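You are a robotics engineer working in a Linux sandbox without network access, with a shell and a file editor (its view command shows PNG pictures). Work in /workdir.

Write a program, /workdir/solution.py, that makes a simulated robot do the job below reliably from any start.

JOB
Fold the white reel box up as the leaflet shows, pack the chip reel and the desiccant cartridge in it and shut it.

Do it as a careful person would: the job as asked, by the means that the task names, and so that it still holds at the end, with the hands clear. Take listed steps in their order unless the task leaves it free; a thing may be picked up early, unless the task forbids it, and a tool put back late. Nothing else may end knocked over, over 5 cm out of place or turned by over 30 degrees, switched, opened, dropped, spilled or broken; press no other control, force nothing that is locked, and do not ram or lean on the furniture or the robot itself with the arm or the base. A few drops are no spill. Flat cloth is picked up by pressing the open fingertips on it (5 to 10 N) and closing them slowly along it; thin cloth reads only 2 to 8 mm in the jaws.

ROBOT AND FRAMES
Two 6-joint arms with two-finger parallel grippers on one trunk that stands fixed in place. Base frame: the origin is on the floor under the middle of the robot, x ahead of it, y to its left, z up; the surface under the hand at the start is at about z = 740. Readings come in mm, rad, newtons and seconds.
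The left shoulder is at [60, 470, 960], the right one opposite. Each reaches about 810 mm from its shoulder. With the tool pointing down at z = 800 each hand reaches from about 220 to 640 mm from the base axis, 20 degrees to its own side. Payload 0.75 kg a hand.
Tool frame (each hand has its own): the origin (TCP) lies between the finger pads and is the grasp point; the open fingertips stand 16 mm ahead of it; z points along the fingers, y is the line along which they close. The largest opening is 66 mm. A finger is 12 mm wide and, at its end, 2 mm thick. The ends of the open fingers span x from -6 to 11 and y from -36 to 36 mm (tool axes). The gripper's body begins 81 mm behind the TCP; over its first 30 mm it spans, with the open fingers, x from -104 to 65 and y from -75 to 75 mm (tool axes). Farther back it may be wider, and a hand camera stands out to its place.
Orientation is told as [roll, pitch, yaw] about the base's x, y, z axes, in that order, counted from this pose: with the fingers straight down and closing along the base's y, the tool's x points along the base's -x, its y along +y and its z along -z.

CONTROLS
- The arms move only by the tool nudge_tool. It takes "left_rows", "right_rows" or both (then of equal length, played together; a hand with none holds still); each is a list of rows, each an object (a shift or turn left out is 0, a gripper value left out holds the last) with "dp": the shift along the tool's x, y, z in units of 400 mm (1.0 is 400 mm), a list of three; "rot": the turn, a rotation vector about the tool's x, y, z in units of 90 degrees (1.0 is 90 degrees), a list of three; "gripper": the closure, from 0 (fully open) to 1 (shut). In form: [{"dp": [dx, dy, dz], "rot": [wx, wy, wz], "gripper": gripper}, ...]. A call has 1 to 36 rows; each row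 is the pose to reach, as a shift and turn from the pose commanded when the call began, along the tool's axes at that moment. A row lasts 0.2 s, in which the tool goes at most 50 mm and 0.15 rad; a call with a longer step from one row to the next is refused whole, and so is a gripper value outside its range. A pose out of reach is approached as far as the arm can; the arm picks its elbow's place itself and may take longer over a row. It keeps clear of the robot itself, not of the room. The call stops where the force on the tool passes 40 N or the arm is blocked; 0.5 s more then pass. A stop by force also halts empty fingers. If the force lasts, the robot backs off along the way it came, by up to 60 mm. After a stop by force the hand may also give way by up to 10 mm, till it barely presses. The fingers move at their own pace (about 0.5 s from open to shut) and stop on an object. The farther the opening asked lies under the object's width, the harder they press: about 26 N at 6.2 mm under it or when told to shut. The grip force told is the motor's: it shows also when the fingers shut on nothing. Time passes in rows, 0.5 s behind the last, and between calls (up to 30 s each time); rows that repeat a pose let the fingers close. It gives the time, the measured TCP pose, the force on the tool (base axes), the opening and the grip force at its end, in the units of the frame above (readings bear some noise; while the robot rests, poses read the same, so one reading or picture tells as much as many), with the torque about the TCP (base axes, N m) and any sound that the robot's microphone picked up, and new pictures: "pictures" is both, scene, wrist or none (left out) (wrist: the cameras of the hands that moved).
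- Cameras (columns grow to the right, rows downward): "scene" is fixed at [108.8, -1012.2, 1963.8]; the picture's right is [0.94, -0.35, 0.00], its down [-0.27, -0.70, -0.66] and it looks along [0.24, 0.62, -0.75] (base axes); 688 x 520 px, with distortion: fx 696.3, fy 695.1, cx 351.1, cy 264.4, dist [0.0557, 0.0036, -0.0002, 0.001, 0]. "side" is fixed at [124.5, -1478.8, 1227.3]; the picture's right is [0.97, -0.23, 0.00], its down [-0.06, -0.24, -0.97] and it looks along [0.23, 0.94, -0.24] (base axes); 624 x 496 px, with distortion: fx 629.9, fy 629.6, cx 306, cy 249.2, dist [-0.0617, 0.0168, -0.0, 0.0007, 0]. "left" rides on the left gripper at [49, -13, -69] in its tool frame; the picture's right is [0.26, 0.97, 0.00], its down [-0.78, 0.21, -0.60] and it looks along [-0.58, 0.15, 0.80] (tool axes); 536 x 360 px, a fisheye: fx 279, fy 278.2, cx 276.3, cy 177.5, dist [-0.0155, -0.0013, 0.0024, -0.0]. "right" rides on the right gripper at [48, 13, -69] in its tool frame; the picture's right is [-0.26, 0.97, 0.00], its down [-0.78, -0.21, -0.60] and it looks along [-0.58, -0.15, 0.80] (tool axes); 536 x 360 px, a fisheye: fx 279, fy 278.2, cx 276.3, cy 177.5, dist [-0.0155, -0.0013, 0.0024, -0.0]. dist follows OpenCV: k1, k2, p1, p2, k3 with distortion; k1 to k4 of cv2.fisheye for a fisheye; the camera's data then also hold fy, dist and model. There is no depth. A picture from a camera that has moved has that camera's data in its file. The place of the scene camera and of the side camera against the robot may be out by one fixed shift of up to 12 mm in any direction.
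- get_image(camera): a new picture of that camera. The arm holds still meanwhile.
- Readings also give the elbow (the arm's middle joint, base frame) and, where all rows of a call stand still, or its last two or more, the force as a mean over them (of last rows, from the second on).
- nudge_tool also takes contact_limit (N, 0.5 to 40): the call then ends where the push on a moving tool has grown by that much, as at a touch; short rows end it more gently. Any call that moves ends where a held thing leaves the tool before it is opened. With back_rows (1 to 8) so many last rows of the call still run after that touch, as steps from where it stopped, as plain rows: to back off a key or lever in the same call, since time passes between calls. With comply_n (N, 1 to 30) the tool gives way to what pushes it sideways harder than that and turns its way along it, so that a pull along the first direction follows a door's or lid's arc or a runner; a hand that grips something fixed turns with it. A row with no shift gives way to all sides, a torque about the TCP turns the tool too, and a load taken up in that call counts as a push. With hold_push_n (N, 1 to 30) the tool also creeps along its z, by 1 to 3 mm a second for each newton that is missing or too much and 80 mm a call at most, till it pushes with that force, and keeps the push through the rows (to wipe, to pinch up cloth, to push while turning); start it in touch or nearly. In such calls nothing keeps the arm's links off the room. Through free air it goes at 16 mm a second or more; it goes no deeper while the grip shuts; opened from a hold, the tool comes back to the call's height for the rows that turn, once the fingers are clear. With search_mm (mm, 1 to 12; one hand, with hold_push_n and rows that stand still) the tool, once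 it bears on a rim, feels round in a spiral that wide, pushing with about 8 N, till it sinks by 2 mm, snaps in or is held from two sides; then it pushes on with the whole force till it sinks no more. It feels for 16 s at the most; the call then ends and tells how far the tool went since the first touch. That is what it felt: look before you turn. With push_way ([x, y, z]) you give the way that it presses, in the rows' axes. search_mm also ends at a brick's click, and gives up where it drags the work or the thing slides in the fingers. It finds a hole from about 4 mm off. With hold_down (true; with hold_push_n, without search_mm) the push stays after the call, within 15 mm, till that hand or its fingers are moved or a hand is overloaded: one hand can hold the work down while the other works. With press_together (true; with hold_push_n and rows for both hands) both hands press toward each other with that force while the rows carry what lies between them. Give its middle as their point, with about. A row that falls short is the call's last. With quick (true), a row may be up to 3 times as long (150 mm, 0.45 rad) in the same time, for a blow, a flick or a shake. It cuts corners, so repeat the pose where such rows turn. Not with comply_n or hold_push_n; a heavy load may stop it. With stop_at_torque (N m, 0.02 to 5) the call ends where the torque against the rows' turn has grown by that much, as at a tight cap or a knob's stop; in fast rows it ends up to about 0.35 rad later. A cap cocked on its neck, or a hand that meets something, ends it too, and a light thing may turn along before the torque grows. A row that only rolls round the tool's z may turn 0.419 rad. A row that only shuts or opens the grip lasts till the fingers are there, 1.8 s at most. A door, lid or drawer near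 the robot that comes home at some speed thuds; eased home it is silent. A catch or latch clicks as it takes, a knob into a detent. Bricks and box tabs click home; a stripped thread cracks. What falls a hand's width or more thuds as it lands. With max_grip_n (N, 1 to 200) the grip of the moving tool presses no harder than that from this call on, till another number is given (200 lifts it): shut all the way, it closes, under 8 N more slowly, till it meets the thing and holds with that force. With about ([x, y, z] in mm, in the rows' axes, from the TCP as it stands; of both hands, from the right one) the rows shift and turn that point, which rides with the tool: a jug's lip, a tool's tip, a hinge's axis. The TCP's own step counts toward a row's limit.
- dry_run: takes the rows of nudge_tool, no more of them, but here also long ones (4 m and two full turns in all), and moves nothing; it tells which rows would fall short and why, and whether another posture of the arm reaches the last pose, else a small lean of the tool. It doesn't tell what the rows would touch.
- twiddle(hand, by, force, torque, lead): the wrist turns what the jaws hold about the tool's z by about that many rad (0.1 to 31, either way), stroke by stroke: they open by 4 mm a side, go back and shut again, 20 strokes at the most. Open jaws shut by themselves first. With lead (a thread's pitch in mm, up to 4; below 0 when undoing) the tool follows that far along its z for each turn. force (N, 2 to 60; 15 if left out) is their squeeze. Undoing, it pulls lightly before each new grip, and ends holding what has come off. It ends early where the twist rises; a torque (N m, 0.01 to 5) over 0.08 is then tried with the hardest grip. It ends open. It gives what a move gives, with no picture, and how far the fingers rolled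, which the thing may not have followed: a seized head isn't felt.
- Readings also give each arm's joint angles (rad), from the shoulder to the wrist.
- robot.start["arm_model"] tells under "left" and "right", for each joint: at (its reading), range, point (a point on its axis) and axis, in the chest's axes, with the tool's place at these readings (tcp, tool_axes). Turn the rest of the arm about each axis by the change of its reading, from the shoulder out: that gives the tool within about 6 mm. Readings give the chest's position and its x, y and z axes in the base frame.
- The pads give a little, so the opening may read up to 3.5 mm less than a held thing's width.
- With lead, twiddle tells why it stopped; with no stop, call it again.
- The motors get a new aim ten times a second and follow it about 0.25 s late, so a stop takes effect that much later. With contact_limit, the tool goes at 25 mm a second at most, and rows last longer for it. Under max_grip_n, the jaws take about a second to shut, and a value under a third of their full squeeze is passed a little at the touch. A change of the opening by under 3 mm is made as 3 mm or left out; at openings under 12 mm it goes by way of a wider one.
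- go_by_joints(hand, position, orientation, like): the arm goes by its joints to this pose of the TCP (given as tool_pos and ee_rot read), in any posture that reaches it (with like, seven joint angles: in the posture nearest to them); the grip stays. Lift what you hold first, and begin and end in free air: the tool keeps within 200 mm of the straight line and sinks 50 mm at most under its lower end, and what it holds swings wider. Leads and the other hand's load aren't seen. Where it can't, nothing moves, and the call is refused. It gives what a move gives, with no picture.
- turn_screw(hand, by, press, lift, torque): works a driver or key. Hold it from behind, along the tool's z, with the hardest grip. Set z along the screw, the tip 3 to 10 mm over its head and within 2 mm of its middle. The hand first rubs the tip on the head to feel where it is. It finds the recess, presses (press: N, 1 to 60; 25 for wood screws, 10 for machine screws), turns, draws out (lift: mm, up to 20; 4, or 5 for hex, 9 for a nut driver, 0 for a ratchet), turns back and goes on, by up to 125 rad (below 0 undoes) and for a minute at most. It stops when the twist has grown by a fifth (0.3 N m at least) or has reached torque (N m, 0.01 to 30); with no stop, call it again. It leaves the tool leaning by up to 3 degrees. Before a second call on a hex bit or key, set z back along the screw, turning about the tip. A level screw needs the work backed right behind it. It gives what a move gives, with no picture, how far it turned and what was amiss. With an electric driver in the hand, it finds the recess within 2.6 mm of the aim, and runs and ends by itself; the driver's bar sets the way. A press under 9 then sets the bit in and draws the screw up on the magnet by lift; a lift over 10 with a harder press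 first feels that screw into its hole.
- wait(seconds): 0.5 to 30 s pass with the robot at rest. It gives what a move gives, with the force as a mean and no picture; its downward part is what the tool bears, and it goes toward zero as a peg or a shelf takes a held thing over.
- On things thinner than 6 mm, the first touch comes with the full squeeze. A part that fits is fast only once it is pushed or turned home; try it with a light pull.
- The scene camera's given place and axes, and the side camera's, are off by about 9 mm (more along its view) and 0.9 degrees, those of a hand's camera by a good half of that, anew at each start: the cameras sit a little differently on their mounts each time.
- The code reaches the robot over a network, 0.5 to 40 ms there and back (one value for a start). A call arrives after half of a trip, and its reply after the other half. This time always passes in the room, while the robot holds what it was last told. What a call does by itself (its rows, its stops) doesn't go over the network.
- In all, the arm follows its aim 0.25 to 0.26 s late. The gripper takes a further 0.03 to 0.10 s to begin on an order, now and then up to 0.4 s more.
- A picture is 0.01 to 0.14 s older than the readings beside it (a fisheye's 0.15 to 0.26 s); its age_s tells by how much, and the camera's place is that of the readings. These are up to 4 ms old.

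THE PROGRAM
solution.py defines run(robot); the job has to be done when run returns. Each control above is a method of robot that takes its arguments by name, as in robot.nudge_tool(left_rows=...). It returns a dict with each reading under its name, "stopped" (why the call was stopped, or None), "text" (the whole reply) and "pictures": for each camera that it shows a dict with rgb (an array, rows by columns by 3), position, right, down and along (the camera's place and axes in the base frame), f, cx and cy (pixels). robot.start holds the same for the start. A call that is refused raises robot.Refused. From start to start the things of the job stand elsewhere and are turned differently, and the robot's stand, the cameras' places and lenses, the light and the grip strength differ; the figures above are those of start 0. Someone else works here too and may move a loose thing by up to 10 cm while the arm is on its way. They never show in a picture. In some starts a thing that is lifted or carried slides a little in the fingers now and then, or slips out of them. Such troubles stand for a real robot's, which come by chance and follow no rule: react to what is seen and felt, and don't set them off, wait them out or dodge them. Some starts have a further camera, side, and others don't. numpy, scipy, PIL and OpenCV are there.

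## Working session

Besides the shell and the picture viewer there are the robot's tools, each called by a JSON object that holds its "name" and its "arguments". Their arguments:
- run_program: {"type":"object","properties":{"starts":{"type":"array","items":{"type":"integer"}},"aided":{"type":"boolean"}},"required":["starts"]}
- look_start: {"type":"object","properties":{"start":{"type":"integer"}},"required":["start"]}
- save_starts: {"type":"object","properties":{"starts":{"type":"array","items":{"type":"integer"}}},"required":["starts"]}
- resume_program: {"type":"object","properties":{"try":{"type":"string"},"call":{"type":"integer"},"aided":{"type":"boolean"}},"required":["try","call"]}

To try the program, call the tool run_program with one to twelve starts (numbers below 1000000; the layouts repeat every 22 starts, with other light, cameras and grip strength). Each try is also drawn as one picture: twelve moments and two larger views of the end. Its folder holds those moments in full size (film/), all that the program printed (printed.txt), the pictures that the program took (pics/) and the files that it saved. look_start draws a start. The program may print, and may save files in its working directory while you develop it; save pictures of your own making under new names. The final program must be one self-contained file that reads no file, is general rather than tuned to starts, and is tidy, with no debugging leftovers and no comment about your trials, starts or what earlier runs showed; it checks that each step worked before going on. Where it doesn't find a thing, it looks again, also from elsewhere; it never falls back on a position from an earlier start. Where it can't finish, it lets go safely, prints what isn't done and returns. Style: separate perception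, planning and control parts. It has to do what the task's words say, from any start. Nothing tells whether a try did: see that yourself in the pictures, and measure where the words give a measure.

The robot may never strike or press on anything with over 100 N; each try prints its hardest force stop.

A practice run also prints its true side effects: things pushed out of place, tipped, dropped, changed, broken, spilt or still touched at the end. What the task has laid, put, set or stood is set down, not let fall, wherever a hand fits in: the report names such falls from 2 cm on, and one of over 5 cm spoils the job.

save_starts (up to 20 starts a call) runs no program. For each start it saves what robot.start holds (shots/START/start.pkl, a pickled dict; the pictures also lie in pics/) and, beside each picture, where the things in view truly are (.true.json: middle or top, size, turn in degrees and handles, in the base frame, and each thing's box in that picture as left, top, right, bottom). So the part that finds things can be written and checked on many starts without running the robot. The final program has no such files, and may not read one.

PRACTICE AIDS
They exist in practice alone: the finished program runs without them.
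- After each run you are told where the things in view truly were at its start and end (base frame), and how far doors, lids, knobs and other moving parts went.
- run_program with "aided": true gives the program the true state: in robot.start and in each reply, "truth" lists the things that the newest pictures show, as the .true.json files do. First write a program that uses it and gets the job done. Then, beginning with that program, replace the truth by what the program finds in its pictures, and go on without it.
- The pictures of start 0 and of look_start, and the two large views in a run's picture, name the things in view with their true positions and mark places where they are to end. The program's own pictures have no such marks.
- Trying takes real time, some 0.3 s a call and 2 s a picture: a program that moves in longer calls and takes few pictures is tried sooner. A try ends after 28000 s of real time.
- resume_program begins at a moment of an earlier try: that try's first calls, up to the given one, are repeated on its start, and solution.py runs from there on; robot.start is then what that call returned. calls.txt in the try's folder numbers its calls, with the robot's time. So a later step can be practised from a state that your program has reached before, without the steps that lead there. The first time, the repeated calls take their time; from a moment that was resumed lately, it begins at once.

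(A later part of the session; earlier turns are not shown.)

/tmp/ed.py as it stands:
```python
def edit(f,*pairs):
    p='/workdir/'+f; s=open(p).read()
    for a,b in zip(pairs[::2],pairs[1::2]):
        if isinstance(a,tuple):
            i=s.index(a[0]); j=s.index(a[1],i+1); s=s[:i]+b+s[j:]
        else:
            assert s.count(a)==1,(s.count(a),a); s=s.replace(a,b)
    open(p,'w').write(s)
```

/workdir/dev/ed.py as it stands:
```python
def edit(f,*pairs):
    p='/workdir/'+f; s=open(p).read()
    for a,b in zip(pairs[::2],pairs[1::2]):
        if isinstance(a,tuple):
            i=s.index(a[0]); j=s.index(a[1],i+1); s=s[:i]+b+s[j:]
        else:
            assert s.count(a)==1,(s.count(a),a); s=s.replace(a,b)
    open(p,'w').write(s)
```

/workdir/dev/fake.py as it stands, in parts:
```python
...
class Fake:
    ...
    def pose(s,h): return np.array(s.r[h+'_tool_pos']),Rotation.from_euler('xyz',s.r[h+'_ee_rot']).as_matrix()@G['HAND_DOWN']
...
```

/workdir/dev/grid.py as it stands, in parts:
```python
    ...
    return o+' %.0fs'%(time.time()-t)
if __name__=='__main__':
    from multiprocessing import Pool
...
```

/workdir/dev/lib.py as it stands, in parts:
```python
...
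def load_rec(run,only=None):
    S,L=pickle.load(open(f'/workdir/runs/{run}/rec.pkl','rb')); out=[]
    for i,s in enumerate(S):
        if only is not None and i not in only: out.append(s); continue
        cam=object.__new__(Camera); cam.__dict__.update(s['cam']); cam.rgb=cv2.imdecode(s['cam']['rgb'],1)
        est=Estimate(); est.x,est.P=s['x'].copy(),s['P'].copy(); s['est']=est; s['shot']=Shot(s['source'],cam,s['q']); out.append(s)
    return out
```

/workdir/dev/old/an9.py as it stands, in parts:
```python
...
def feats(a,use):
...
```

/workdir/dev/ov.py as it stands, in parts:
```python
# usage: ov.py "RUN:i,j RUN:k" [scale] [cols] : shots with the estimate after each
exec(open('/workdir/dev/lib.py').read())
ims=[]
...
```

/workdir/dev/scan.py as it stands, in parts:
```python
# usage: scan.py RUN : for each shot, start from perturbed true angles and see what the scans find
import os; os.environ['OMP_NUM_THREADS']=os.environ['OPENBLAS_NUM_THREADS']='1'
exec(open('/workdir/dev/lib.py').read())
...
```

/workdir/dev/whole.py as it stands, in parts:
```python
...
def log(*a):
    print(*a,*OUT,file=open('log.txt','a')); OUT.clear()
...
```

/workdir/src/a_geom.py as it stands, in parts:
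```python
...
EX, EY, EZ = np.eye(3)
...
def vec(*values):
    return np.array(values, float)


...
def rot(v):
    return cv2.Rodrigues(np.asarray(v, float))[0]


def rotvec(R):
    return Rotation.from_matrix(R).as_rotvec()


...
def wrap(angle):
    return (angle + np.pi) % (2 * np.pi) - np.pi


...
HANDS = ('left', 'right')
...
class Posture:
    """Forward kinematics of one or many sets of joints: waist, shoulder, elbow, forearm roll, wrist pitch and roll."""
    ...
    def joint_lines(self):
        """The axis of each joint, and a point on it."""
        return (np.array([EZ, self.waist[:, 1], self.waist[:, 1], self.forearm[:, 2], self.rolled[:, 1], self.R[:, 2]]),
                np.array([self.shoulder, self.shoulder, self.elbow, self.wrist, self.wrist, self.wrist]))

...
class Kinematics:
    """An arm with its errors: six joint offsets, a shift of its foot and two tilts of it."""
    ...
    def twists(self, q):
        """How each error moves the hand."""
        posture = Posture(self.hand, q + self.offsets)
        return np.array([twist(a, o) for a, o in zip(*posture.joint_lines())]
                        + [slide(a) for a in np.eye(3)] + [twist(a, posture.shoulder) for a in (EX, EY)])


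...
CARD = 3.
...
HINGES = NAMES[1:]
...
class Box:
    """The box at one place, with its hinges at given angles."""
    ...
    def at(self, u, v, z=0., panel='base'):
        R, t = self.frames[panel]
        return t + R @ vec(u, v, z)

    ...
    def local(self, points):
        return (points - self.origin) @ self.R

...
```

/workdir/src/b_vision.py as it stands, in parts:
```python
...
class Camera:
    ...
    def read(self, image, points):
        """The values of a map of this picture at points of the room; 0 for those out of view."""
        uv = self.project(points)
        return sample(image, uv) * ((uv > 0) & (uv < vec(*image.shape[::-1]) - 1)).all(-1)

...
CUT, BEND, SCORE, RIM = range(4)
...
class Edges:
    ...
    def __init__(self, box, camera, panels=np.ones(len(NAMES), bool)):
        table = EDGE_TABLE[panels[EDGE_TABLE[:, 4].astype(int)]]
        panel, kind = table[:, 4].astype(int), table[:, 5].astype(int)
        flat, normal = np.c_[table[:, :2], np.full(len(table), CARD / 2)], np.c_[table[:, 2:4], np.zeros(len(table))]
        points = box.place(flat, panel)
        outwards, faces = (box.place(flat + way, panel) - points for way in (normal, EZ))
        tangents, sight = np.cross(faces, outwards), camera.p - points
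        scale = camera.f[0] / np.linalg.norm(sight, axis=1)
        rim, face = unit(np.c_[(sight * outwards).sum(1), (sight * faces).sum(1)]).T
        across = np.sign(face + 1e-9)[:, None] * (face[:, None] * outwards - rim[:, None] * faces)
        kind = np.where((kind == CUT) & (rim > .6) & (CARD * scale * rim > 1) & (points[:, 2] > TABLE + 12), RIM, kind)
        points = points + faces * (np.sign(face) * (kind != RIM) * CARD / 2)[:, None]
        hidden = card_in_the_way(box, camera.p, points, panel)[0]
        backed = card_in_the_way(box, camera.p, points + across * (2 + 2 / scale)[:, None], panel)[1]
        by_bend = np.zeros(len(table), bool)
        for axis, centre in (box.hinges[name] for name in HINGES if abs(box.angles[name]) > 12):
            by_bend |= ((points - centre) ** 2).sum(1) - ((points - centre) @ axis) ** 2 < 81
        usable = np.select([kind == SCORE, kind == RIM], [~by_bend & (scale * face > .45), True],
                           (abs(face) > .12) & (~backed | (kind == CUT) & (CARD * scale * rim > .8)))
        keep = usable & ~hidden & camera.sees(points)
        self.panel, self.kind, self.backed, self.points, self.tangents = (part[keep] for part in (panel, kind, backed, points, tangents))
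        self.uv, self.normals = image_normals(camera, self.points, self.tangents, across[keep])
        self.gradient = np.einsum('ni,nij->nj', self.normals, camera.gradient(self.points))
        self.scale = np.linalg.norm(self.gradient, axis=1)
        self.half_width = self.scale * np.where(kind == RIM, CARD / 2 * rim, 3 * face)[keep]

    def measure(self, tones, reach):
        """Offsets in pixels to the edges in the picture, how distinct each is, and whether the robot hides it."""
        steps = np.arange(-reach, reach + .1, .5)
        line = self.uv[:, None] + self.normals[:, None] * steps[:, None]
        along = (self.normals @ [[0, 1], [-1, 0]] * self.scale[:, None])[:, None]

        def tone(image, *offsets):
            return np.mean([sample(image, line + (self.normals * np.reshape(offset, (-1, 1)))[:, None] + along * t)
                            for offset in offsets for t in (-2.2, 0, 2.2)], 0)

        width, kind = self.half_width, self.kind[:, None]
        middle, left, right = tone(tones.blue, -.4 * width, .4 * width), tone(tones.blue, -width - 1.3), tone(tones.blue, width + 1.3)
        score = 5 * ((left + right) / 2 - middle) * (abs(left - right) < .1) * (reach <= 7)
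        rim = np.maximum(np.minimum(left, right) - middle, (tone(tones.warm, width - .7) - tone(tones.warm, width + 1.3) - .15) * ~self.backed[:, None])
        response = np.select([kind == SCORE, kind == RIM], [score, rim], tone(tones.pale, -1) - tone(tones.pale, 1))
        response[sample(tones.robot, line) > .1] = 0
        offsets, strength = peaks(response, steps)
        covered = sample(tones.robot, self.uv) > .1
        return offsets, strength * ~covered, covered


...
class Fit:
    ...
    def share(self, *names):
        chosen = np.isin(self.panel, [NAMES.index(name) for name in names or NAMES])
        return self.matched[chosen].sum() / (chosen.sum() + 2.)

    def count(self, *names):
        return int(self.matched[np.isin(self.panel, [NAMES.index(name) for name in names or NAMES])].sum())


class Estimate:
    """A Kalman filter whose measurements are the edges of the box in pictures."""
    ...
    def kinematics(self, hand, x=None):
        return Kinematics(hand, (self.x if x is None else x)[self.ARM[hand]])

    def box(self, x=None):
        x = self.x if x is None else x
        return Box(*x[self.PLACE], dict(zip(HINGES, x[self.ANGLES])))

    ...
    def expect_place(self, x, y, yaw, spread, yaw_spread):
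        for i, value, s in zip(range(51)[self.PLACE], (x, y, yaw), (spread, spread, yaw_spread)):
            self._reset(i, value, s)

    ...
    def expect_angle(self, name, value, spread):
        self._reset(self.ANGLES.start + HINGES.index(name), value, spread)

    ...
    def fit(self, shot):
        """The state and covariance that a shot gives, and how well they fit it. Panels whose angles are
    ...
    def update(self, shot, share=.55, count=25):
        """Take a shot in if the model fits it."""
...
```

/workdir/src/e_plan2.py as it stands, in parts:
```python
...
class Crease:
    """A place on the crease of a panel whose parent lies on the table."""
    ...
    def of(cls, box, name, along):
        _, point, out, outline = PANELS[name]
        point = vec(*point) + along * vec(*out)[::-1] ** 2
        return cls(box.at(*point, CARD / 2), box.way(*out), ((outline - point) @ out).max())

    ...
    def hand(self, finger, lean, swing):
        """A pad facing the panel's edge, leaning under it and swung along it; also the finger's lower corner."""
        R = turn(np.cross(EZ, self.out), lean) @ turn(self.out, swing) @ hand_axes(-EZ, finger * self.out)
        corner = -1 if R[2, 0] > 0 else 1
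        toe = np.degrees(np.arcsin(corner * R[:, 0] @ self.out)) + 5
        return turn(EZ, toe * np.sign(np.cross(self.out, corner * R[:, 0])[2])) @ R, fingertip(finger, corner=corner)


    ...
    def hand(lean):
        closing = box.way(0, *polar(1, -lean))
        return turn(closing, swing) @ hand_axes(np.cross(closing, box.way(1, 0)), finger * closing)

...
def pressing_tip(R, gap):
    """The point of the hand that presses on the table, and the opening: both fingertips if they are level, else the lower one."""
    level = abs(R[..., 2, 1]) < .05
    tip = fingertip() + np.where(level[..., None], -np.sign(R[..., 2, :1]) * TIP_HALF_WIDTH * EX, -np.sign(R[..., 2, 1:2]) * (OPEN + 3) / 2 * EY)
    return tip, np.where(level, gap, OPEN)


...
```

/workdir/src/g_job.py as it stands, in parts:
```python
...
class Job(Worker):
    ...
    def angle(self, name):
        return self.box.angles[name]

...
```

View /workdir/v/a.png

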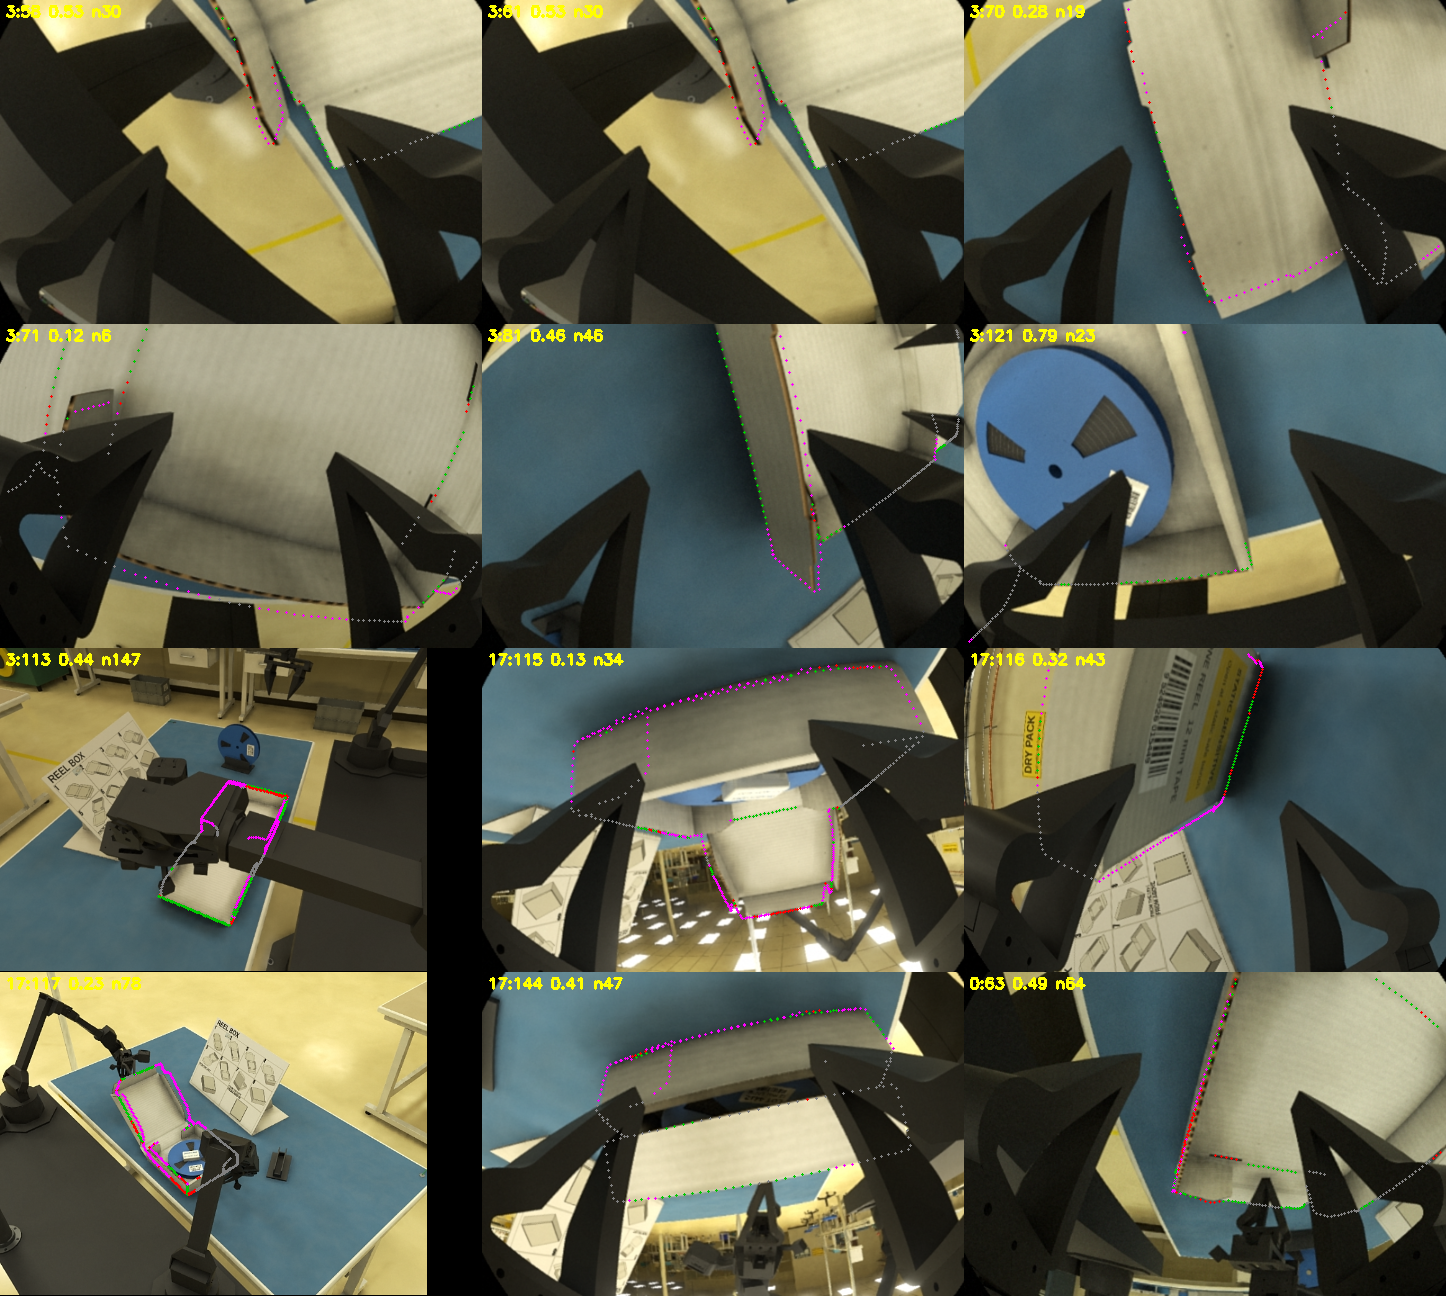

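```bash
cd /workdir && python3 - <<'EOF'
exec(open('/workdir/dev/ed.py').read())
edit('src/b_vision.py',"        self.half_width = self.scale * np.where(kind == RIM, CARD / 2 * rim, 3 * face)[keep]\n",
"        self.width = self.scale * np.choose(kind, [CARD * rim.clip(0), CARD / 2 * rim.clip(0), 3 * face, CARD / 2 * rim])[keep]\n",
("        width, kind = self.half_width","        response[sample"),
'''        width, kind = self.width, self.kind[:, None]
        middle, left, right = tone(tones.blue, -.4 * width, .4 * width), tone(tones.blue, -width - 1.3), tone(tones.blue, width + 1.3)
        darker, bluer = tone(tones.pale, -1) - tone(tones.pale, 1), tone(tones.warm, width - .7) - tone(tones.warm, width + 1.3)
        before_other = (tone(tones.card, -2) > -.3) & (tone(tones.warm, width + 3) > 0)
        outline = np.maximum(bluer - .1, .7 * np.hypot(darker, bluer.clip(max=0)) * before_other) * ~self.backed[:, None]
        response = np.where(kind == SCORE, 5 * ((left + right) / 2 - middle) * (abs(left - right) < .1) * (reach <= 7),
                            np.maximum(np.where(kind == RIM, np.minimum(left, right) - middle, darker), outline))
''')
EOF
cat > dev/replay.py <<'EOF'
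# usage: replay.py RUN... : refit each hand shot from its recorded prior
import os; os.environ['OMP_NUM_THREADS']=os.environ['OPENBLAS_NUM_THREADS']='1'
exec(open('/workdir/dev/lib.py').read())
from multiprocessing import Pool
def one(run):
    run=run.replace('_','_start'); used={int(m) for m in re.findall(r'[lr](\d+):',open(f'/workdir/runs/{run}/log.txt').read())}; S=load_rec(run,used); R=[]
    for i in sorted(used):
        s=S[i]; est=s['est']; o,yaw,A=s['true']
        for n in HINGES:
            if 'ear' in n and A[n]>88: est.expect_angle(n,90,1)
        x,P,f=est.fit(s['shot']); b=est.box(x); R.append((i,f.share(),f.count(),*(b.origin-o)[:2],np.degrees(wrap(b.yaw-yaw))))
    R=np.array(R); R[:,3:]-=np.median(R[:,3:],0); bad=(R[:,1]<.6)|(R[:,2]<25)|(abs(R[:,3:])>[3,3,1.5]).any(1)
    return '%s n%d share %.2f sd %s\n  '%(run,len(R),R[:,1].mean(),R[~bad,3:].std(0).round(2))+' '.join('%d:%.2f/%d(%.0f,%.0f,%.0f)'%tuple(r) for r in R[bad])
if __name__=='__main__':
    for o in Pool(2).imap(one,sys.argv[1:]): print(o)
EOF
time python3 dev/replay.py 084_0 084_3 084_8 084_17
```

```text
084_start0 n74 share 0.88 sd [0.8 0.6 0.3]
  25:0.94/129(2,-3,0) 61:0.84/255(0,-3,-1) 62:0.55/78(-0,-3,-1) 63:0.57/75(1,0,-2) 67:0.87/188(-9,4,-2) 68:0.59/47(-3,2,-1)
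084_start3 n90 share 0.84 sd [0.9 0.8 0.3]
  9:0.90/161(2,-9,-1) 10:0.95/196(2,-10,-1) 11:0.97/116(1,-9,-0) 12:0.82/214(2,-9,-0) 13:0.88/302(4,-8,-0) 14:0.98/115(3,-9,-0) 15:0.93/192(3,-9,-0) 16:0.91/260(3,-9,-0) 19:0.35/66(-7,42,-1) 26:0.97/140(0,-3,0) 39:0.92/265(-8,-1,1) 40:0.06/4(-9,-1,1) 41:0.41/61(-6,-1,1) 69:0.86/213(-10,3,-2) 70:0.28/19(-10,3,-2) 71:0.14/7(-11,2,-2) 93:0.86/221(4,-6,-0) 94:0.90/102(2,-4,0) 106:0.58/14(1,1,0) 121:0.62/16(0,-0,1) 124:0.81/175(5,3,-3) 129:0.51/65(2,-1,0) 133:0.88/189(-3,7,-1)
084_start8 n99 share 0.82 sd [0.9 0.9 0.3]
  62:0.91/279(0,-5,-0) 63:0.69/150(-1,-5,-0) 77:0.79/205(-8,3,-1) 80:0.84/205(-0,-3,-0) 87:0.72/94(5,1,0) 88:0.47/30(6,1,0) 91:0.81/92(4,-2,1) 92:0.71/94(4,-1,1) 94:0.79/177(3,-1,1) 99:0.85/224(1,-4,-0) 105:0.87/259(1,-4,0) 119:0.51/18(-1,-0,-0) 134:0.89/240(1,1,-2) 139:0.47/34(1,-0,-1) 143:0.83/236(-3,0,-1)
084_start17 n88 share 0.86 sd [0.9 0.9 0.2]
  16:0.48/37(0,1,0) 56:0.80/256(-8,3,-1) 57:0.26/28(-8,2,-1) 58:0.68/21(-5,2,-1) 78:0.84/208(6,-5,-0) 79:0.97/113(1,-3,0) 108:0.85/229(6,-1,-2) 115:0.49/139(4,4,-2) 116:0.60/80(3,-0,-2) 142:0.59/73(-2,-1,0) 144:0.81/109(-3,0,0) 146:0.93/177(-3,1,-1)
real	0m36.566s
user	1m9.682s
sys	0m1.527s
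```

```bash
cd /workdir && cat > dev/poses.py <<'EOF'
# true hand poses from shots with the box fixed at the truth
import os; os.environ['OMP_NUM_THREADS']=os.environ['OPENBLAS_NUM_THREADS']='1'
exec(open('/workdir/dev/lib.py').read())
from multiprocessing import Pool
def one(run):
    run=run.replace('_','_start'); used={int(m) for m in re.findall(r'[lr](\d+):',open(f'/workdir/runs/{run}/log.txt').read())}|set(range(2,8)); S=load_rec(run,used); R=[]
    Estimate.JITTER_SPREAD=vec(8,8,5,.02,.02,.02); x0=S[max(used)]['x'].copy()
    for i in sorted(used):
        s=S[i]; est=s['est']; o,yaw,A=s['true']; est.x[:22]=x0[:22]; est.P=np.eye(51)*1e-10
        est.expect_place(*o[:2],yaw,.35,.004)
        for n in HINGES: est.expect_angle(n,A[n],.3 if abs(A[n])<4 else 1.5)
        x,P,f=est.fit(s['shot'])
        if f.share()<.72 or f.count()<80: continue
        p,Rh=est.kinematics(s['source'],x).pose(s['q']); R.append(dict(i=i,h=s['source'],q=s['q'],p=p+x[45:48],R=rot(x[48:])@Rh,C=P[45:,45:]))
    return R
if __name__=='__main__':
    D=pickle.load(open('v/poses.pkl','rb')) if os.path.exists('v/poses.pkl') else {}
    D.update(zip(sys.argv[1:],Pool(2).map(one,sys.argv[1:]))); pickle.dump(D,open('v/poses.pkl','wb'))
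EOF
python3 dev/poses.py 084_0 084_3 084_8 084_17; cat > dev/kfit.py <<'EOF'
exec(open('/workdir/dev/lib.py').read())
D=pickle.load(open('v/poses.pkl','rb'))
def grav(h,q,cx=-10):
    P=Posture(h,q); A,O=P.joint_lines(); M=[(.8,(P.shoulder+P.elbow)/2,2),(.7,(P.elbow+P.wrist)/2,3),(.8,P.p+P.R@vec(cx,0,-110),6)]
    return np.array([sum(m*np.cross(c-O[j],-EZ)@A[j] for m,c,n in M if j<n) for j in range(6)])*9.81e-3
def design(r,feats):
    T=Kinematics(r['h'],np.zeros(11)).twists(r['q']); P=Posture(r['h'],r['q']); J=np.c_[T[:,3:]+np.cross(T[:,:3],P.p),T[:,:3]].T
    return np.c_[J,feats(r,J,P)]
def run(feats,spread,show=False):
    tot=[]
    for k,R in D.items():
        for h in HANDS:
            rs=[r for r in R if r['h']==h]; sp=np.r_[Kinematics.SPREAD,spread]; x0=np.r_[Kinematics.USUAL,0*spread]; x=x0.copy(); w=np.ones(len(rs))
            for it in range(6):
                H=np.diag(sp**-2.); g=-(x-x0)/sp**2; E=[]
                for j,r in enumerate(rs):
                    J=design(r,feats); p,Rr=Kinematics(h,x[:11]).pose(r['q']); e=np.r_[r['p']-p,rotvec(r['R']@Rr.T)]-J[:,11:]@x[11:]; W=np.linalg.inv(r['C']+np.diag(vec(.4,.4,.4,.002,.002,.002)**2))
                    c=e@W@e; w=1/(1+c/20) if it>1 else 1; H+=w*J.T@W@J; g+=w*J.T@W@e; E.append(np.r_[e[:3],e[3:]*1e3,c])
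                x+=np.linalg.solve(H,g)
            E=np.array(E); tot.append(E)
            if show: print(k,h[0],len(rs),(x[:6]*1e3).round(),x[6:9].round(),(x[9:11]*1e3).round(),(x[11:]/spread*10).round(1))
    E=np.vstack(tot); print('rms',np.sqrt((E[:,:6]**2).mean(0)),'chi',np.percentile(E[:,6],[50,75,90,97]))
if __name__=='__main__':
    run(lambda r,J,P:np.zeros((6,0)),np.zeros(0))
    run(lambda r,J,P:J[:,1:6]*grav(r['h'],r['q'])[1:],np.full(5,.01),1)
    run(lambda r,J,P:J[:,3:6]*np.tanh(grav(r['h'],r['q'])[3:]/.02),np.full(3,.01),1)
    run(lambda r,J,P:np.kron(np.eye(2),P.R),np.r_[1,1,1,.01,.01,.01],1)
EOF
python3 dev/kfit.py
```

```text
rms [1.4 1.7 1.7 6.2 4.8 6.4] chi [ 4.1  8.  14.8 90. ]
084_0 l 32 [ -7.   4. -12.  12.  21. -33.] [ 3.  0. -1.] [3. 2.] [-0.3  0.3  9.7  6.6  0.4]
084_0 r 38 [  1.   5.   6. -15. -20. -20.] [-3.  1.  2.] [-1. -9.] [ 0.2  0.7  6.5  1.6 -2.3]
084_3 l 34 [-23.   4.  -6.  72. -27. -17.] [-5. -4.  1.] [ 6. -3.] [ 0.2  0.2 10.9  2.   2.3]
084_3 r 41 [ 12.   1.   1. -17. -34. -15.] [-6. -0.  2.] [-7. -3.] [ 0.3 -0.4  4.7 -0.6  4.5]
084_8 l 38 [ -7. -18.  -3.  13. -19.  57.] [-4. -1.  1.] [ 5. 15.] [0.2 0.5 4.2 2.  0.7]
084_8 r 36 [ -7.   1. -11.  33.  36. -16.] [ 5. -3.  3.] [-1.  8.] [-0.3  0.3  8.7  2.9  0.7]
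084_17 l 42 [ 11.   1.  -9. -38.  53.  28.] [8. 3. 1.] [-3.  8.] [-0.2 -0.2  4.2  0.2  1. ]
084_17 r 39 [ 15.   0.   2. -39. -18.  14.] [-3.  1.  3.] [-8. -2.] [ 0.2 -0.7  4.9  3.2  2.7]
rms [1.3 1.8 1.7 6.2 4.7 6.4] chi [ 4.3  7.3 14.5 91.4]
084_0 l 32 [ -7.  -2. -10.  12.  20. -33.] [ 3.  0. -1.] [4. 3.] [1.2 1.2 1. ]
084_0 r 38 [  2.   8.   5. -15. -19. -20.] [-4.  1.  2.] [-2. -9.] [ 0.4  0.5 -1.8]
084_3 l 34 [-23.   4.  -6.  73. -27. -17.] [-5. -4.  1.] [ 9. -1.] [-0.2 -0.7  2.5]
084_3 r 41 [ 12.   5.  -1. -17. -35. -15.] [-6. -1.  2.] [-7. -3.] [ 0.2 -0.1  4.6]
084_8 l 38 [ -7. -16.  -3.  13. -18.  57.] [-4. -0.  1.] [ 6. 15.] [0.9 0.3 1.8]
084_8 r 36 [ -7.  -4.  -7.  33.  35. -15.] [ 5. -3.  2.] [-2.  8.] [2.  0.4 1.5]
084_17 l 42 [ 11.  -4.  -8. -38.  53.  29.] [8. 2. 0.] [-2. 10.] [-0.  -0.6  0. ]
084_17 r 39 [ 15.   2.  -0. -40. -19.  14.] [-3.  1.  3.] [-8. -1.] [0.8 0.9 2. ]
rms [1.3 1.8 1.7 6.2 4.7 6.3] chi [ 4.1  7.8 14.4 90.3]
084_0 l 32 [ -5.  -4.  -7.  13.  20. -29.] [ 2. -1. -2.] [3. 4.] [-2.9  4.4 -9.6 -1.5  2.4 -2.4]
084_0 r 38 [  2.   6.   5. -15. -19. -18.] [-3.  1.  1.] [-3. -8.] [ 0.6  1.3 -6.   0.9 -1.2 -1.5]
084_3 l 34 [-23.   9.  -8.  74. -28. -15.] [-6. -3.  1.] [ 5. -2.] [-5.1  2.3 -1.5 -2.9  4.8 -1.3]
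084_3 r 41 [ 11.   6.  -2. -18. -35. -14.] [-6. -1.  2.] [-7. -4.] [-0.2 -0.6 -2.  -2.7  0.9 -1.1]
084_8 l 38 [ -6. -14.  -4.  14. -19.  53.] [-4.  0.  1.] [ 3. 15.] [-4.3  0.8  4.4 -4.3  2.2  4.3]
084_8 r 36 [ -7. -11.  -6.  33.  36. -14.] [ 6. -2.  2.] [-5. 13.] [ 4.2  4.6 -6.2  3.9  0.  -1.2]
084_17 l 42 [ 12.  -2.  -8. -37.  52.  26.] [7. 2. 0.] [-3.  8.] [-0.7 -1.9 -1.  -3.3  0.9  2.1]
084_17 r 39 [ 15.   2.  -1. -39. -18.  12.] [-3.  1.  2.] [-8. -2.] [ 1.   1.5 -7.  -0.2  2.   1. ]
rms [1.3 1.7 1.7 5.5 4.4 6.2] chi [ 3.5  6.7 11.9 85.4]
```

```bash
cd /workdir && sed -i "s/            if show: print/            if show==2: print(k,h[0],[(r['i'],int(e[6])) for r,e in zip(rs,E) if e[6]>20])\n            elif show: print/" dev/kfit.py && python3 - <<'EOF'
src=open('/workdir/dev/kfit.py').read().split("if __name__")[0].replace("E=np.vstack(tot);","E=np.vstack(tot); E=E[E[:,6]<30];"); exec(src)
run(lambda r,J,P:np.zeros((6,0)),np.zeros(0),2)
EOF
grep -n -B1 -A1 'carry' runs/084_start17/log.txt | grep carry | cut -c1-150
```

```text
084_0 l [(62, 147), (67, 90)]
084_0 r [(61, 50)]
084_3 l [(69, 120), (94, 20)]
084_3 r [(39, 90), (62, 22), (93, 88), (124, 79), (133, 30)]
084_8 l [(77, 89), (116, 90), (120, 106), (143, 129)]
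084_8 r [(62, 25), (99, 44), (105, 67), (134, 59)]
084_17 l [(56, 74), (97, 61), (116, 137)]
084_17 r [(30, 46), (78, 126), (108, 129)]
rms [1.1 1.2 1.1 4.7 3.8 4.5] chi [ 4.   7.3 11.2 15. ]
11:#95 t232 carry  to 428 -10 -12 r29:0.97 {1.00 r a-60f1s20 E(-4,2,0.4)} r30:0.79
24:#227 t580 carry  to 410 -35 -12 l55:0.95 {1.00 l a0f1s0 E(-4,1,0.5)} l56:0.80
33:#317 t809 carry  to 405 -130 -4 r77:0.88 {1.00 r a0f1s0 E(-3,1,0.4)} r78:0.82
48:#442 t1175 carry  to 400 -35 0 r107:0.82 {1.00 r a0f1s0 E(-2,1,0.6)} r108:0.60
```

```bash
cd /workdir && cat > dev/dragan.py <<'EOF'
exec(open('/workdir/dev/lib.py').read())
for run in sys.argv[1:]:
  run=run.replace('_','_start'); S,L=pickle.load(open(f'runs/{run}/rec.pkl','rb'))
  for n,rest in re.findall(r'#(\d+) t\d+ drag (.*)',open(f'runs/{run}/log.txt').read())[:5]:
    n=int(n); a=[s for s in S if s['n']<=n+3][-1]; b=[s for s in S if s['n']>n+3][0]; A,B=(Box(*s['true'][0][:2],s['true'][1]) for s in(a,b)); print(run,n,rest,A.site*vec(1,1,57.3),B.site*vec(1,1,57.3))
    for h in HANDS:
        K=Kinematics(h,a['x'][Estimate.ARM[h]]); l=[e for e in L if n<e['n']<b['n'] and e['h']==h and e['force'][2]<-1]
        (p0,R0),(p1,R1),(pw,Rw)=K.pose(l[0]['meas']),K.pose(l[-1]['meas']),K.pose(l[-1]['q']); tip=pressing_tip(Rw,20)[0]; p0,p1,pw=p0+R0@tip,p1+R1@tip,pw+Rw@tip
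        print('   ',h[0],'at',A.local(p0).round(),'z',Rw[:,2],'tip',tip[:2].round(),'want',(pw-p0)[:2].round(),'went',(p1-p0)[:2].round(),'card',(B.at(*A.local(p0))-p0)[:2].round(),'F',l[-1]['F'])
EOF
python3 dev/dragan.py 084_3 084_8
```

```text
084_start3 53  to 428 -35 -12 [ 465. -149.   11.] [ 458.  -134.     8.9]
    l at [  4. 209.   2.] z [ 0.1 -0.1 -1. ] tip [9. 0.] want [ 43. 113.] went [ 39. 113.] card [ 0. 16.] F [6.6, -10.2, 4.5]
    r at [  60. -134.    2.] z [ 0.1  0.1 -1. ] tip [9. 0.] want [-96.  91.] went [-95.  85.] card [-11.  12.] F [11.7, 1.4, 6.1]
084_start3 67  to 428 -35 -12 [ 458.  -134.     8.9] [ 452.  -124.     6.7]
    l at [  4. 215.   2.] z [ 0.1 -0.1 -1. ] tip [9. 0.] want [43. 91.] went [39. 90.] card [ 2. 11.] F [5.7, -9.8, 5.3]
    r at [  59. -131.    2.] z [ 0.1  0.1 -1. ] tip [9. 0.] want [-83.  75.] went [-83.  70.] card [-11.   7.] F [11.0, 1.9, 6.3]
084_start3 98  to 410 -10 -12 [ 450. -124.    6.] [419.  -61.   -5.1]
    l at [  1. 219.   3.] z [ 0.1 -0.1 -1. ] tip [9. 0.] want [ 25. 101.] went [ 25. 105.] card [12. 63.] F [8.1, -10.0, 4.7]
    r at [  60. -127.    3.] z [ 0.1  0.1 -1. ] tip [9. 0.] want [-87.  90.] went [-92.  92.] card [-56.  51.] F [9.5, 3.0, 5.9]
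084_start8 40  to 464 -10 24 [475.   -7.   14.1] [474.  -7.  15.]
    l at [ 53. 136.   3.] z [ 0.1 -0.1 -1. ] tip [9. 0.] want [-33.  -2.] went [-35.   4.] card [-3.  0.] F [13.3, -5.5, 6.0]
    r at [ -57. -134.    3.] z [ 0.1  0.1 -1. ] tip [9. 0.] want [15. -4.] went [ 1. -0.] card [ 1. -0.] F [-25.5, -13.2, 27.8]
084_start8 51  to 464 -10 24 [474.  -7.  15.] [473.  -6.  15.]
    l at [ 54. 137.   3.] z [ 0.1 -0.1 -1. ] tip [9. 0.] want [-31.  -4.] went [-34.   3.] card [-1.  1.] F [14.3, -6.3, 5.4]
    r at [ -58. -132.    2.] z [ 0.1  0.1 -1. ] tip [9. 0.] want [16. -6.] went [1. 0.] card [-1.  1.] F [-24.2, -11.7, 25.6]
084_start8 62  to 464 -10 24 [473.  -6.  15.] [472.  -6.  16.]
    l at [ 50. 140.   3.] z [ 0.1 -0.1 -1. ] tip [9. 0.] want [-26.  -6.] went [-28.   0.] card [-4.  0.] F [13.1, -5.0, 5.0]
    r at [ -57. -134.    2.] z [ 0.1  0.1 -1. ] tip [9. 0.] want [16. -5.] went [1. 0.] card [ 2. -0.] F [-22.8, -9.8, 28.6]
084_start8 73  to 464 -10 24 [472.  -6.  16.] [471.   -6.   16.7]
    l at [ 53. 137.   3.] z [ 0.1 -0.1 -1. ] tip [9. 0.] want [-26.  -5.] went [-28.   1.] card [-3.  0.] F [13.4, -5.9, 4.6]
    r at [ -58. -134.    2.] z [ 0.1  0.1 -1. ] tip [9. 0.] want [15. -5.] went [ 1. -0.] card [ 1. -0.] F [-23.7, -11.6, 26.9]
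084_start8 102  to 464 15 24 [464.   -3.   16.2] [464.    2.   17.8]
    l at [ 50. 138.   3.] z [ 0.1 -0.1 -1. ] tip [9. 0.] want [-13.  17.] went [-20.  21.] card [-4.  5.] F [12.3, -8.6, 5.6]
    r at [ -58. -135.    3.] z [ 0.1  0.1 -1. ] tip [9. 0.] want [23. 18.] went [22. 18.] card [4. 5.] F [-16.5, -14.5, 21.3]
```

```bash
cd /workdir && python3 - <<'EOF'
import re,pickle
for r,lo,hi in((3,343,353),(8,388,397),(3,439,445)):
    T=open(f'runs/084_start{r}/texts.txt').read().split('\n#')
    for t in T:
        n=int(re.match(r'#?(\d+)',t)[1])
        if lo<=n<=hi: print(r,t.split('\n')[0][:45],re.findall(r'right_gripper_width: (\S+)',t),re.findall(r'right_ft_force: (.*)',t),re.findall(r'right_tool_pos: (.*)',t),re.findall(r'.*click.*',t))
S,L=pickle.load(open('runs/084_start3/rec.pkl','rb'))
for i in(86,90,96,104,108,112): print(i,S[i]['n'],[S[i]['true'][2][k] for k in('front','top','inner')])
print(S[86]['T']['inner wall'])
EOF
```

```text
3 343 nudge_tool {'left_rows': 4} ['66.1'] ['[2.9, 0.2, 3.6]'] ['[398.9, -228.0, 850.5]'] []
3 344 nudge_tool {'left_rows': 3} ['66.1'] ['[2.4, 0.8, 3.2]'] ['[398.9, -228.0, 850.5]'] []
3 345 get_image {'camera': 'right'} [] [] [] []
3 346 nudge_tool {'right_rows': 2} ['39.9'] ['[1.0, 0.4, 1.7]'] ['[399.6, -232.0, 849.1]'] []
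3 347 nudge_tool {'right_rows': 36} ['22.4'] ['[14.2, 12.7, -2.5]'] ['[416.2, -146.6, 765.0]'] []
3 348 nudge_tool {'right_rows': 8} ['8.4'] ['[7.9, 8.4, -4.2]'] ['[414.9, -152.8, 765.9]'] []
3 349 nudge_tool {'right_rows': 14} ['16.7'] ['[5.4, 12.5, 9.8]'] ['[409.9, -159.3, 762.7]'] []
3 350 nudge_tool {'right_rows': 11} ['29.6'] ['[-0.1, -0.1, -5.9]'] ['[415.9, -147.5, 849.1]'] []
3 351 nudge_tool {'left_rows': 4} ['29.6'] ['[2.1, 1.8, -5.3]'] ['[415.9, -147.6, 849.5]'] []
3 352 nudge_tool {'right_rows': 14} ['65.7'] ['[8.1, 1.5, 2.3]'] ['[384.1, -384.2, 1073.7]'] []
3 353 nudge_tool {'left_rows': 23} ['65.7'] ['[7.4, 1.3, 2.2]'] ['[383.8, -384.2, 1073.5]'] []
8 388 nudge_tool {'left_rows': 3} ['66.0'] ['[1.8, -0.4, 4.0]'] ['[395.4, -216.6, 840.7]'] []
8 389 get_image {'camera': 'right'} [] [] [] []
8 390 nudge_tool {'right_rows': 2} ['40.1'] ['[7.8, 4.1, -3.0]'] ['[391.4, -220.9, 840.2]'] []
8 391 nudge_tool {'right_rows': 36} ['34.6'] ['[-7.0, -8.1, 7.1]'] ['[414.9, -127.4, 760.6]'] []
8 392 nudge_tool {'right_rows': 9} ['8.2'] ['[8.7, 6.0, -3.3]'] ['[412.7, -139.3, 760.2]'] []
8 393 nudge_tool {'right_rows': 14} ['16.1'] ['[5.4, 10.2, 8.6]'] ['[407.5, -144.1, 756.5]'] []
8 394 nudge_tool {'right_rows': 11} ['30.0'] ['[1.3, 0.2, -5.8]'] ['[413.9, -127.6, 841.0]'] ['heard: click, click']
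8 395 nudge_tool {'left_rows': 4} ['30.0'] ['[0.3, 0.1, -4.9]'] ['[413.8, -127.5, 841.1]'] []
8 396 nudge_tool {'right_rows': 14} ['66.0'] ['[7.9, 0.6, 1.3]'] ['[389.9, -374.9, 1069.9]'] []
8 397 nudge_tool {'left_rows': 23} ['66.0'] ['[8.5, 1.4, 1.6]'] ['[389.6, -374.9, 1069.6]'] []
3 439 nudge_tool {'right_rows': 7} ['8.4'] ['[-1.0, -1.2, 6.7]'] ['[402.9, -235.0, 777.7]'] ['heard: click, click']
3 440 nudge_tool {'right_rows': 20} ['8.7'] ['[-10.4, -16.5, -6.5]'] ['[411.9, -135.2, 1042.2]'] []
3 441 nudge_tool {'right_rows': 26} ['66.1'] ['[-1.3, -0.9, -6.3]'] ['[402.6, -233.8, 829.9]'] []
3 442 nudge_tool {'left_rows': 2} ['66.1'] ['[-0.2, -0.3, -6.1]'] ['[402.5, -233.8, 830.2]'] []
3 443 nudge_tool {'right_rows': 16} ['66.1'] ['[0.8, 1.1, -4.8]'] ['[384.9, -385.5, 1074.6]'] []
3 444 nudge_tool {'left_rows': 9} ['66.1'] ['[0.9, 1.5, -5.5]'] ['[384.6, -385.3, 1075.0]'] []
3 445 nudge_tool {'left_rows': 7} ['66.1'] ['[0.7, 1.3, -5.3]'] ['[384.6, -385.3, 1075.0]'] []
86 358 [89.6, 79.0, 100.0]
90 375 [89.6, 79.1, 100.0]
96 397 [89.6, 79.1, 100.0]
104 430 [89.6, 79.1, 100.0]
108 446 [89.5, 79.3, 99.8]
112 462 [89.5, 79.3, 99.8]
{'name': 'white reel box inner wall', 'centre': [402.0, -147.0, 769.0], 'handles': [[402.0, -146.0, 752.0]], 'moves': 'turns', 'axis': [-0.98, 0.2, 0.0], 'pivot': [402.0, -147.0, 794.0], 'now': 100.0, 'shut_open': [90.0, 0.0]}
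```

```bash
cd /workdir && cat > dev/foldan.py <<'EOF'
exec(open('/workdir/dev/lib.py').read())
for run in sys.argv[1:]:
  run=run.replace('_','_start'); S,L=pickle.load(open(f'runs/{run}/rec.pkl','rb')); txt=open(f'runs/{run}/log.txt').read()
  for name,fin,sh,h,al,fi,sw,le,res in re.findall(r'fold (\S+) (1\d\d) .*?(\d+):\S+ \{\S+ (.) a(-?\d+)f(-?\d)s(-?\d+)l(\d+).*\n.*?/(\d+)',txt):
    s=S[int(sh)]; est=Estimate(); est.x=s['x']; h='left' if h=='l' else 'right'; K=est.kinematics(h); c=Crease.of(est.box(),name,int(al)); tip=c.hand(int(fi),int(le),int(sw))[1]; o=[]
    for e in L:
        if s['n']<e['n']<S[int(sh)+1]['n'] and e['h']==h and np.abs(e['force']).max()>0:
            p,R=K.pose(e['meas']); p=p+R@tip; o.append('%.0f/r%.0f'%(c.angle(p,2),np.hypot((p-c.hinge)@c.out,(p-c.hinge)[2])))
    print(run[9:],name,fin,h[0],sw,*o,'->',res)
EOF
python3 dev/foldan.py 084_0 084_3 084_8 084_17
```

```text
0 side+ 148 l -24 93/r43 138/r40 142/r40 144/r40 144/r40 -> 85
0 side- 148 r 0 98/r43 137/r41 145/r40 -> 82
0 side- 150 r 0 94/r40 138/r40 145/r41 148/r40 -> 89
3 side+ 148 r 24 98/r46 139/r41 143/r41 145/r41 146/r41 -> 86
3 side- 148 l 12 97/r42 140/r40 144/r41 147/r41 -> 86
3 wing+ 142 l -24 109/r37 164/r39 -> 98
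3 wing- 142 l 0 96/r33 146/r33 -> 87
3 flap 118 l 0 102/r35 127/r33 -> 62
8 side+ 148 l -24 94/r43 137/r40 143/r39 148/r39 -> 94
8 side- 148 r 0 100/r42 137/r41 141/r40 144/r40 146/r40 -> 86
8 wing+ 142 l -24 107/r36 162/r38 -> 97
8 wing- 142 l 0 97/r32 143/r33 -> 86
8 flap 118 l 0 104/r37 127/r33 -> 63
17 side+ 148 r 24 89/r44 137/r41 145/r41 150/r41 -> 95
17 side- 148 l 0 96/r44 137/r41 145/r40 -> 84
17 wing+ 142 l -24 107/r37 160/r38 -> 94
17 wing- 142 l 0 100/r35 145/r34 -> 78
17 wing- 151 l 0 97/r31 140/r31 153/r31 -> 91
17 flap 118 l 0 106/r36 125/r34 -> 61
```

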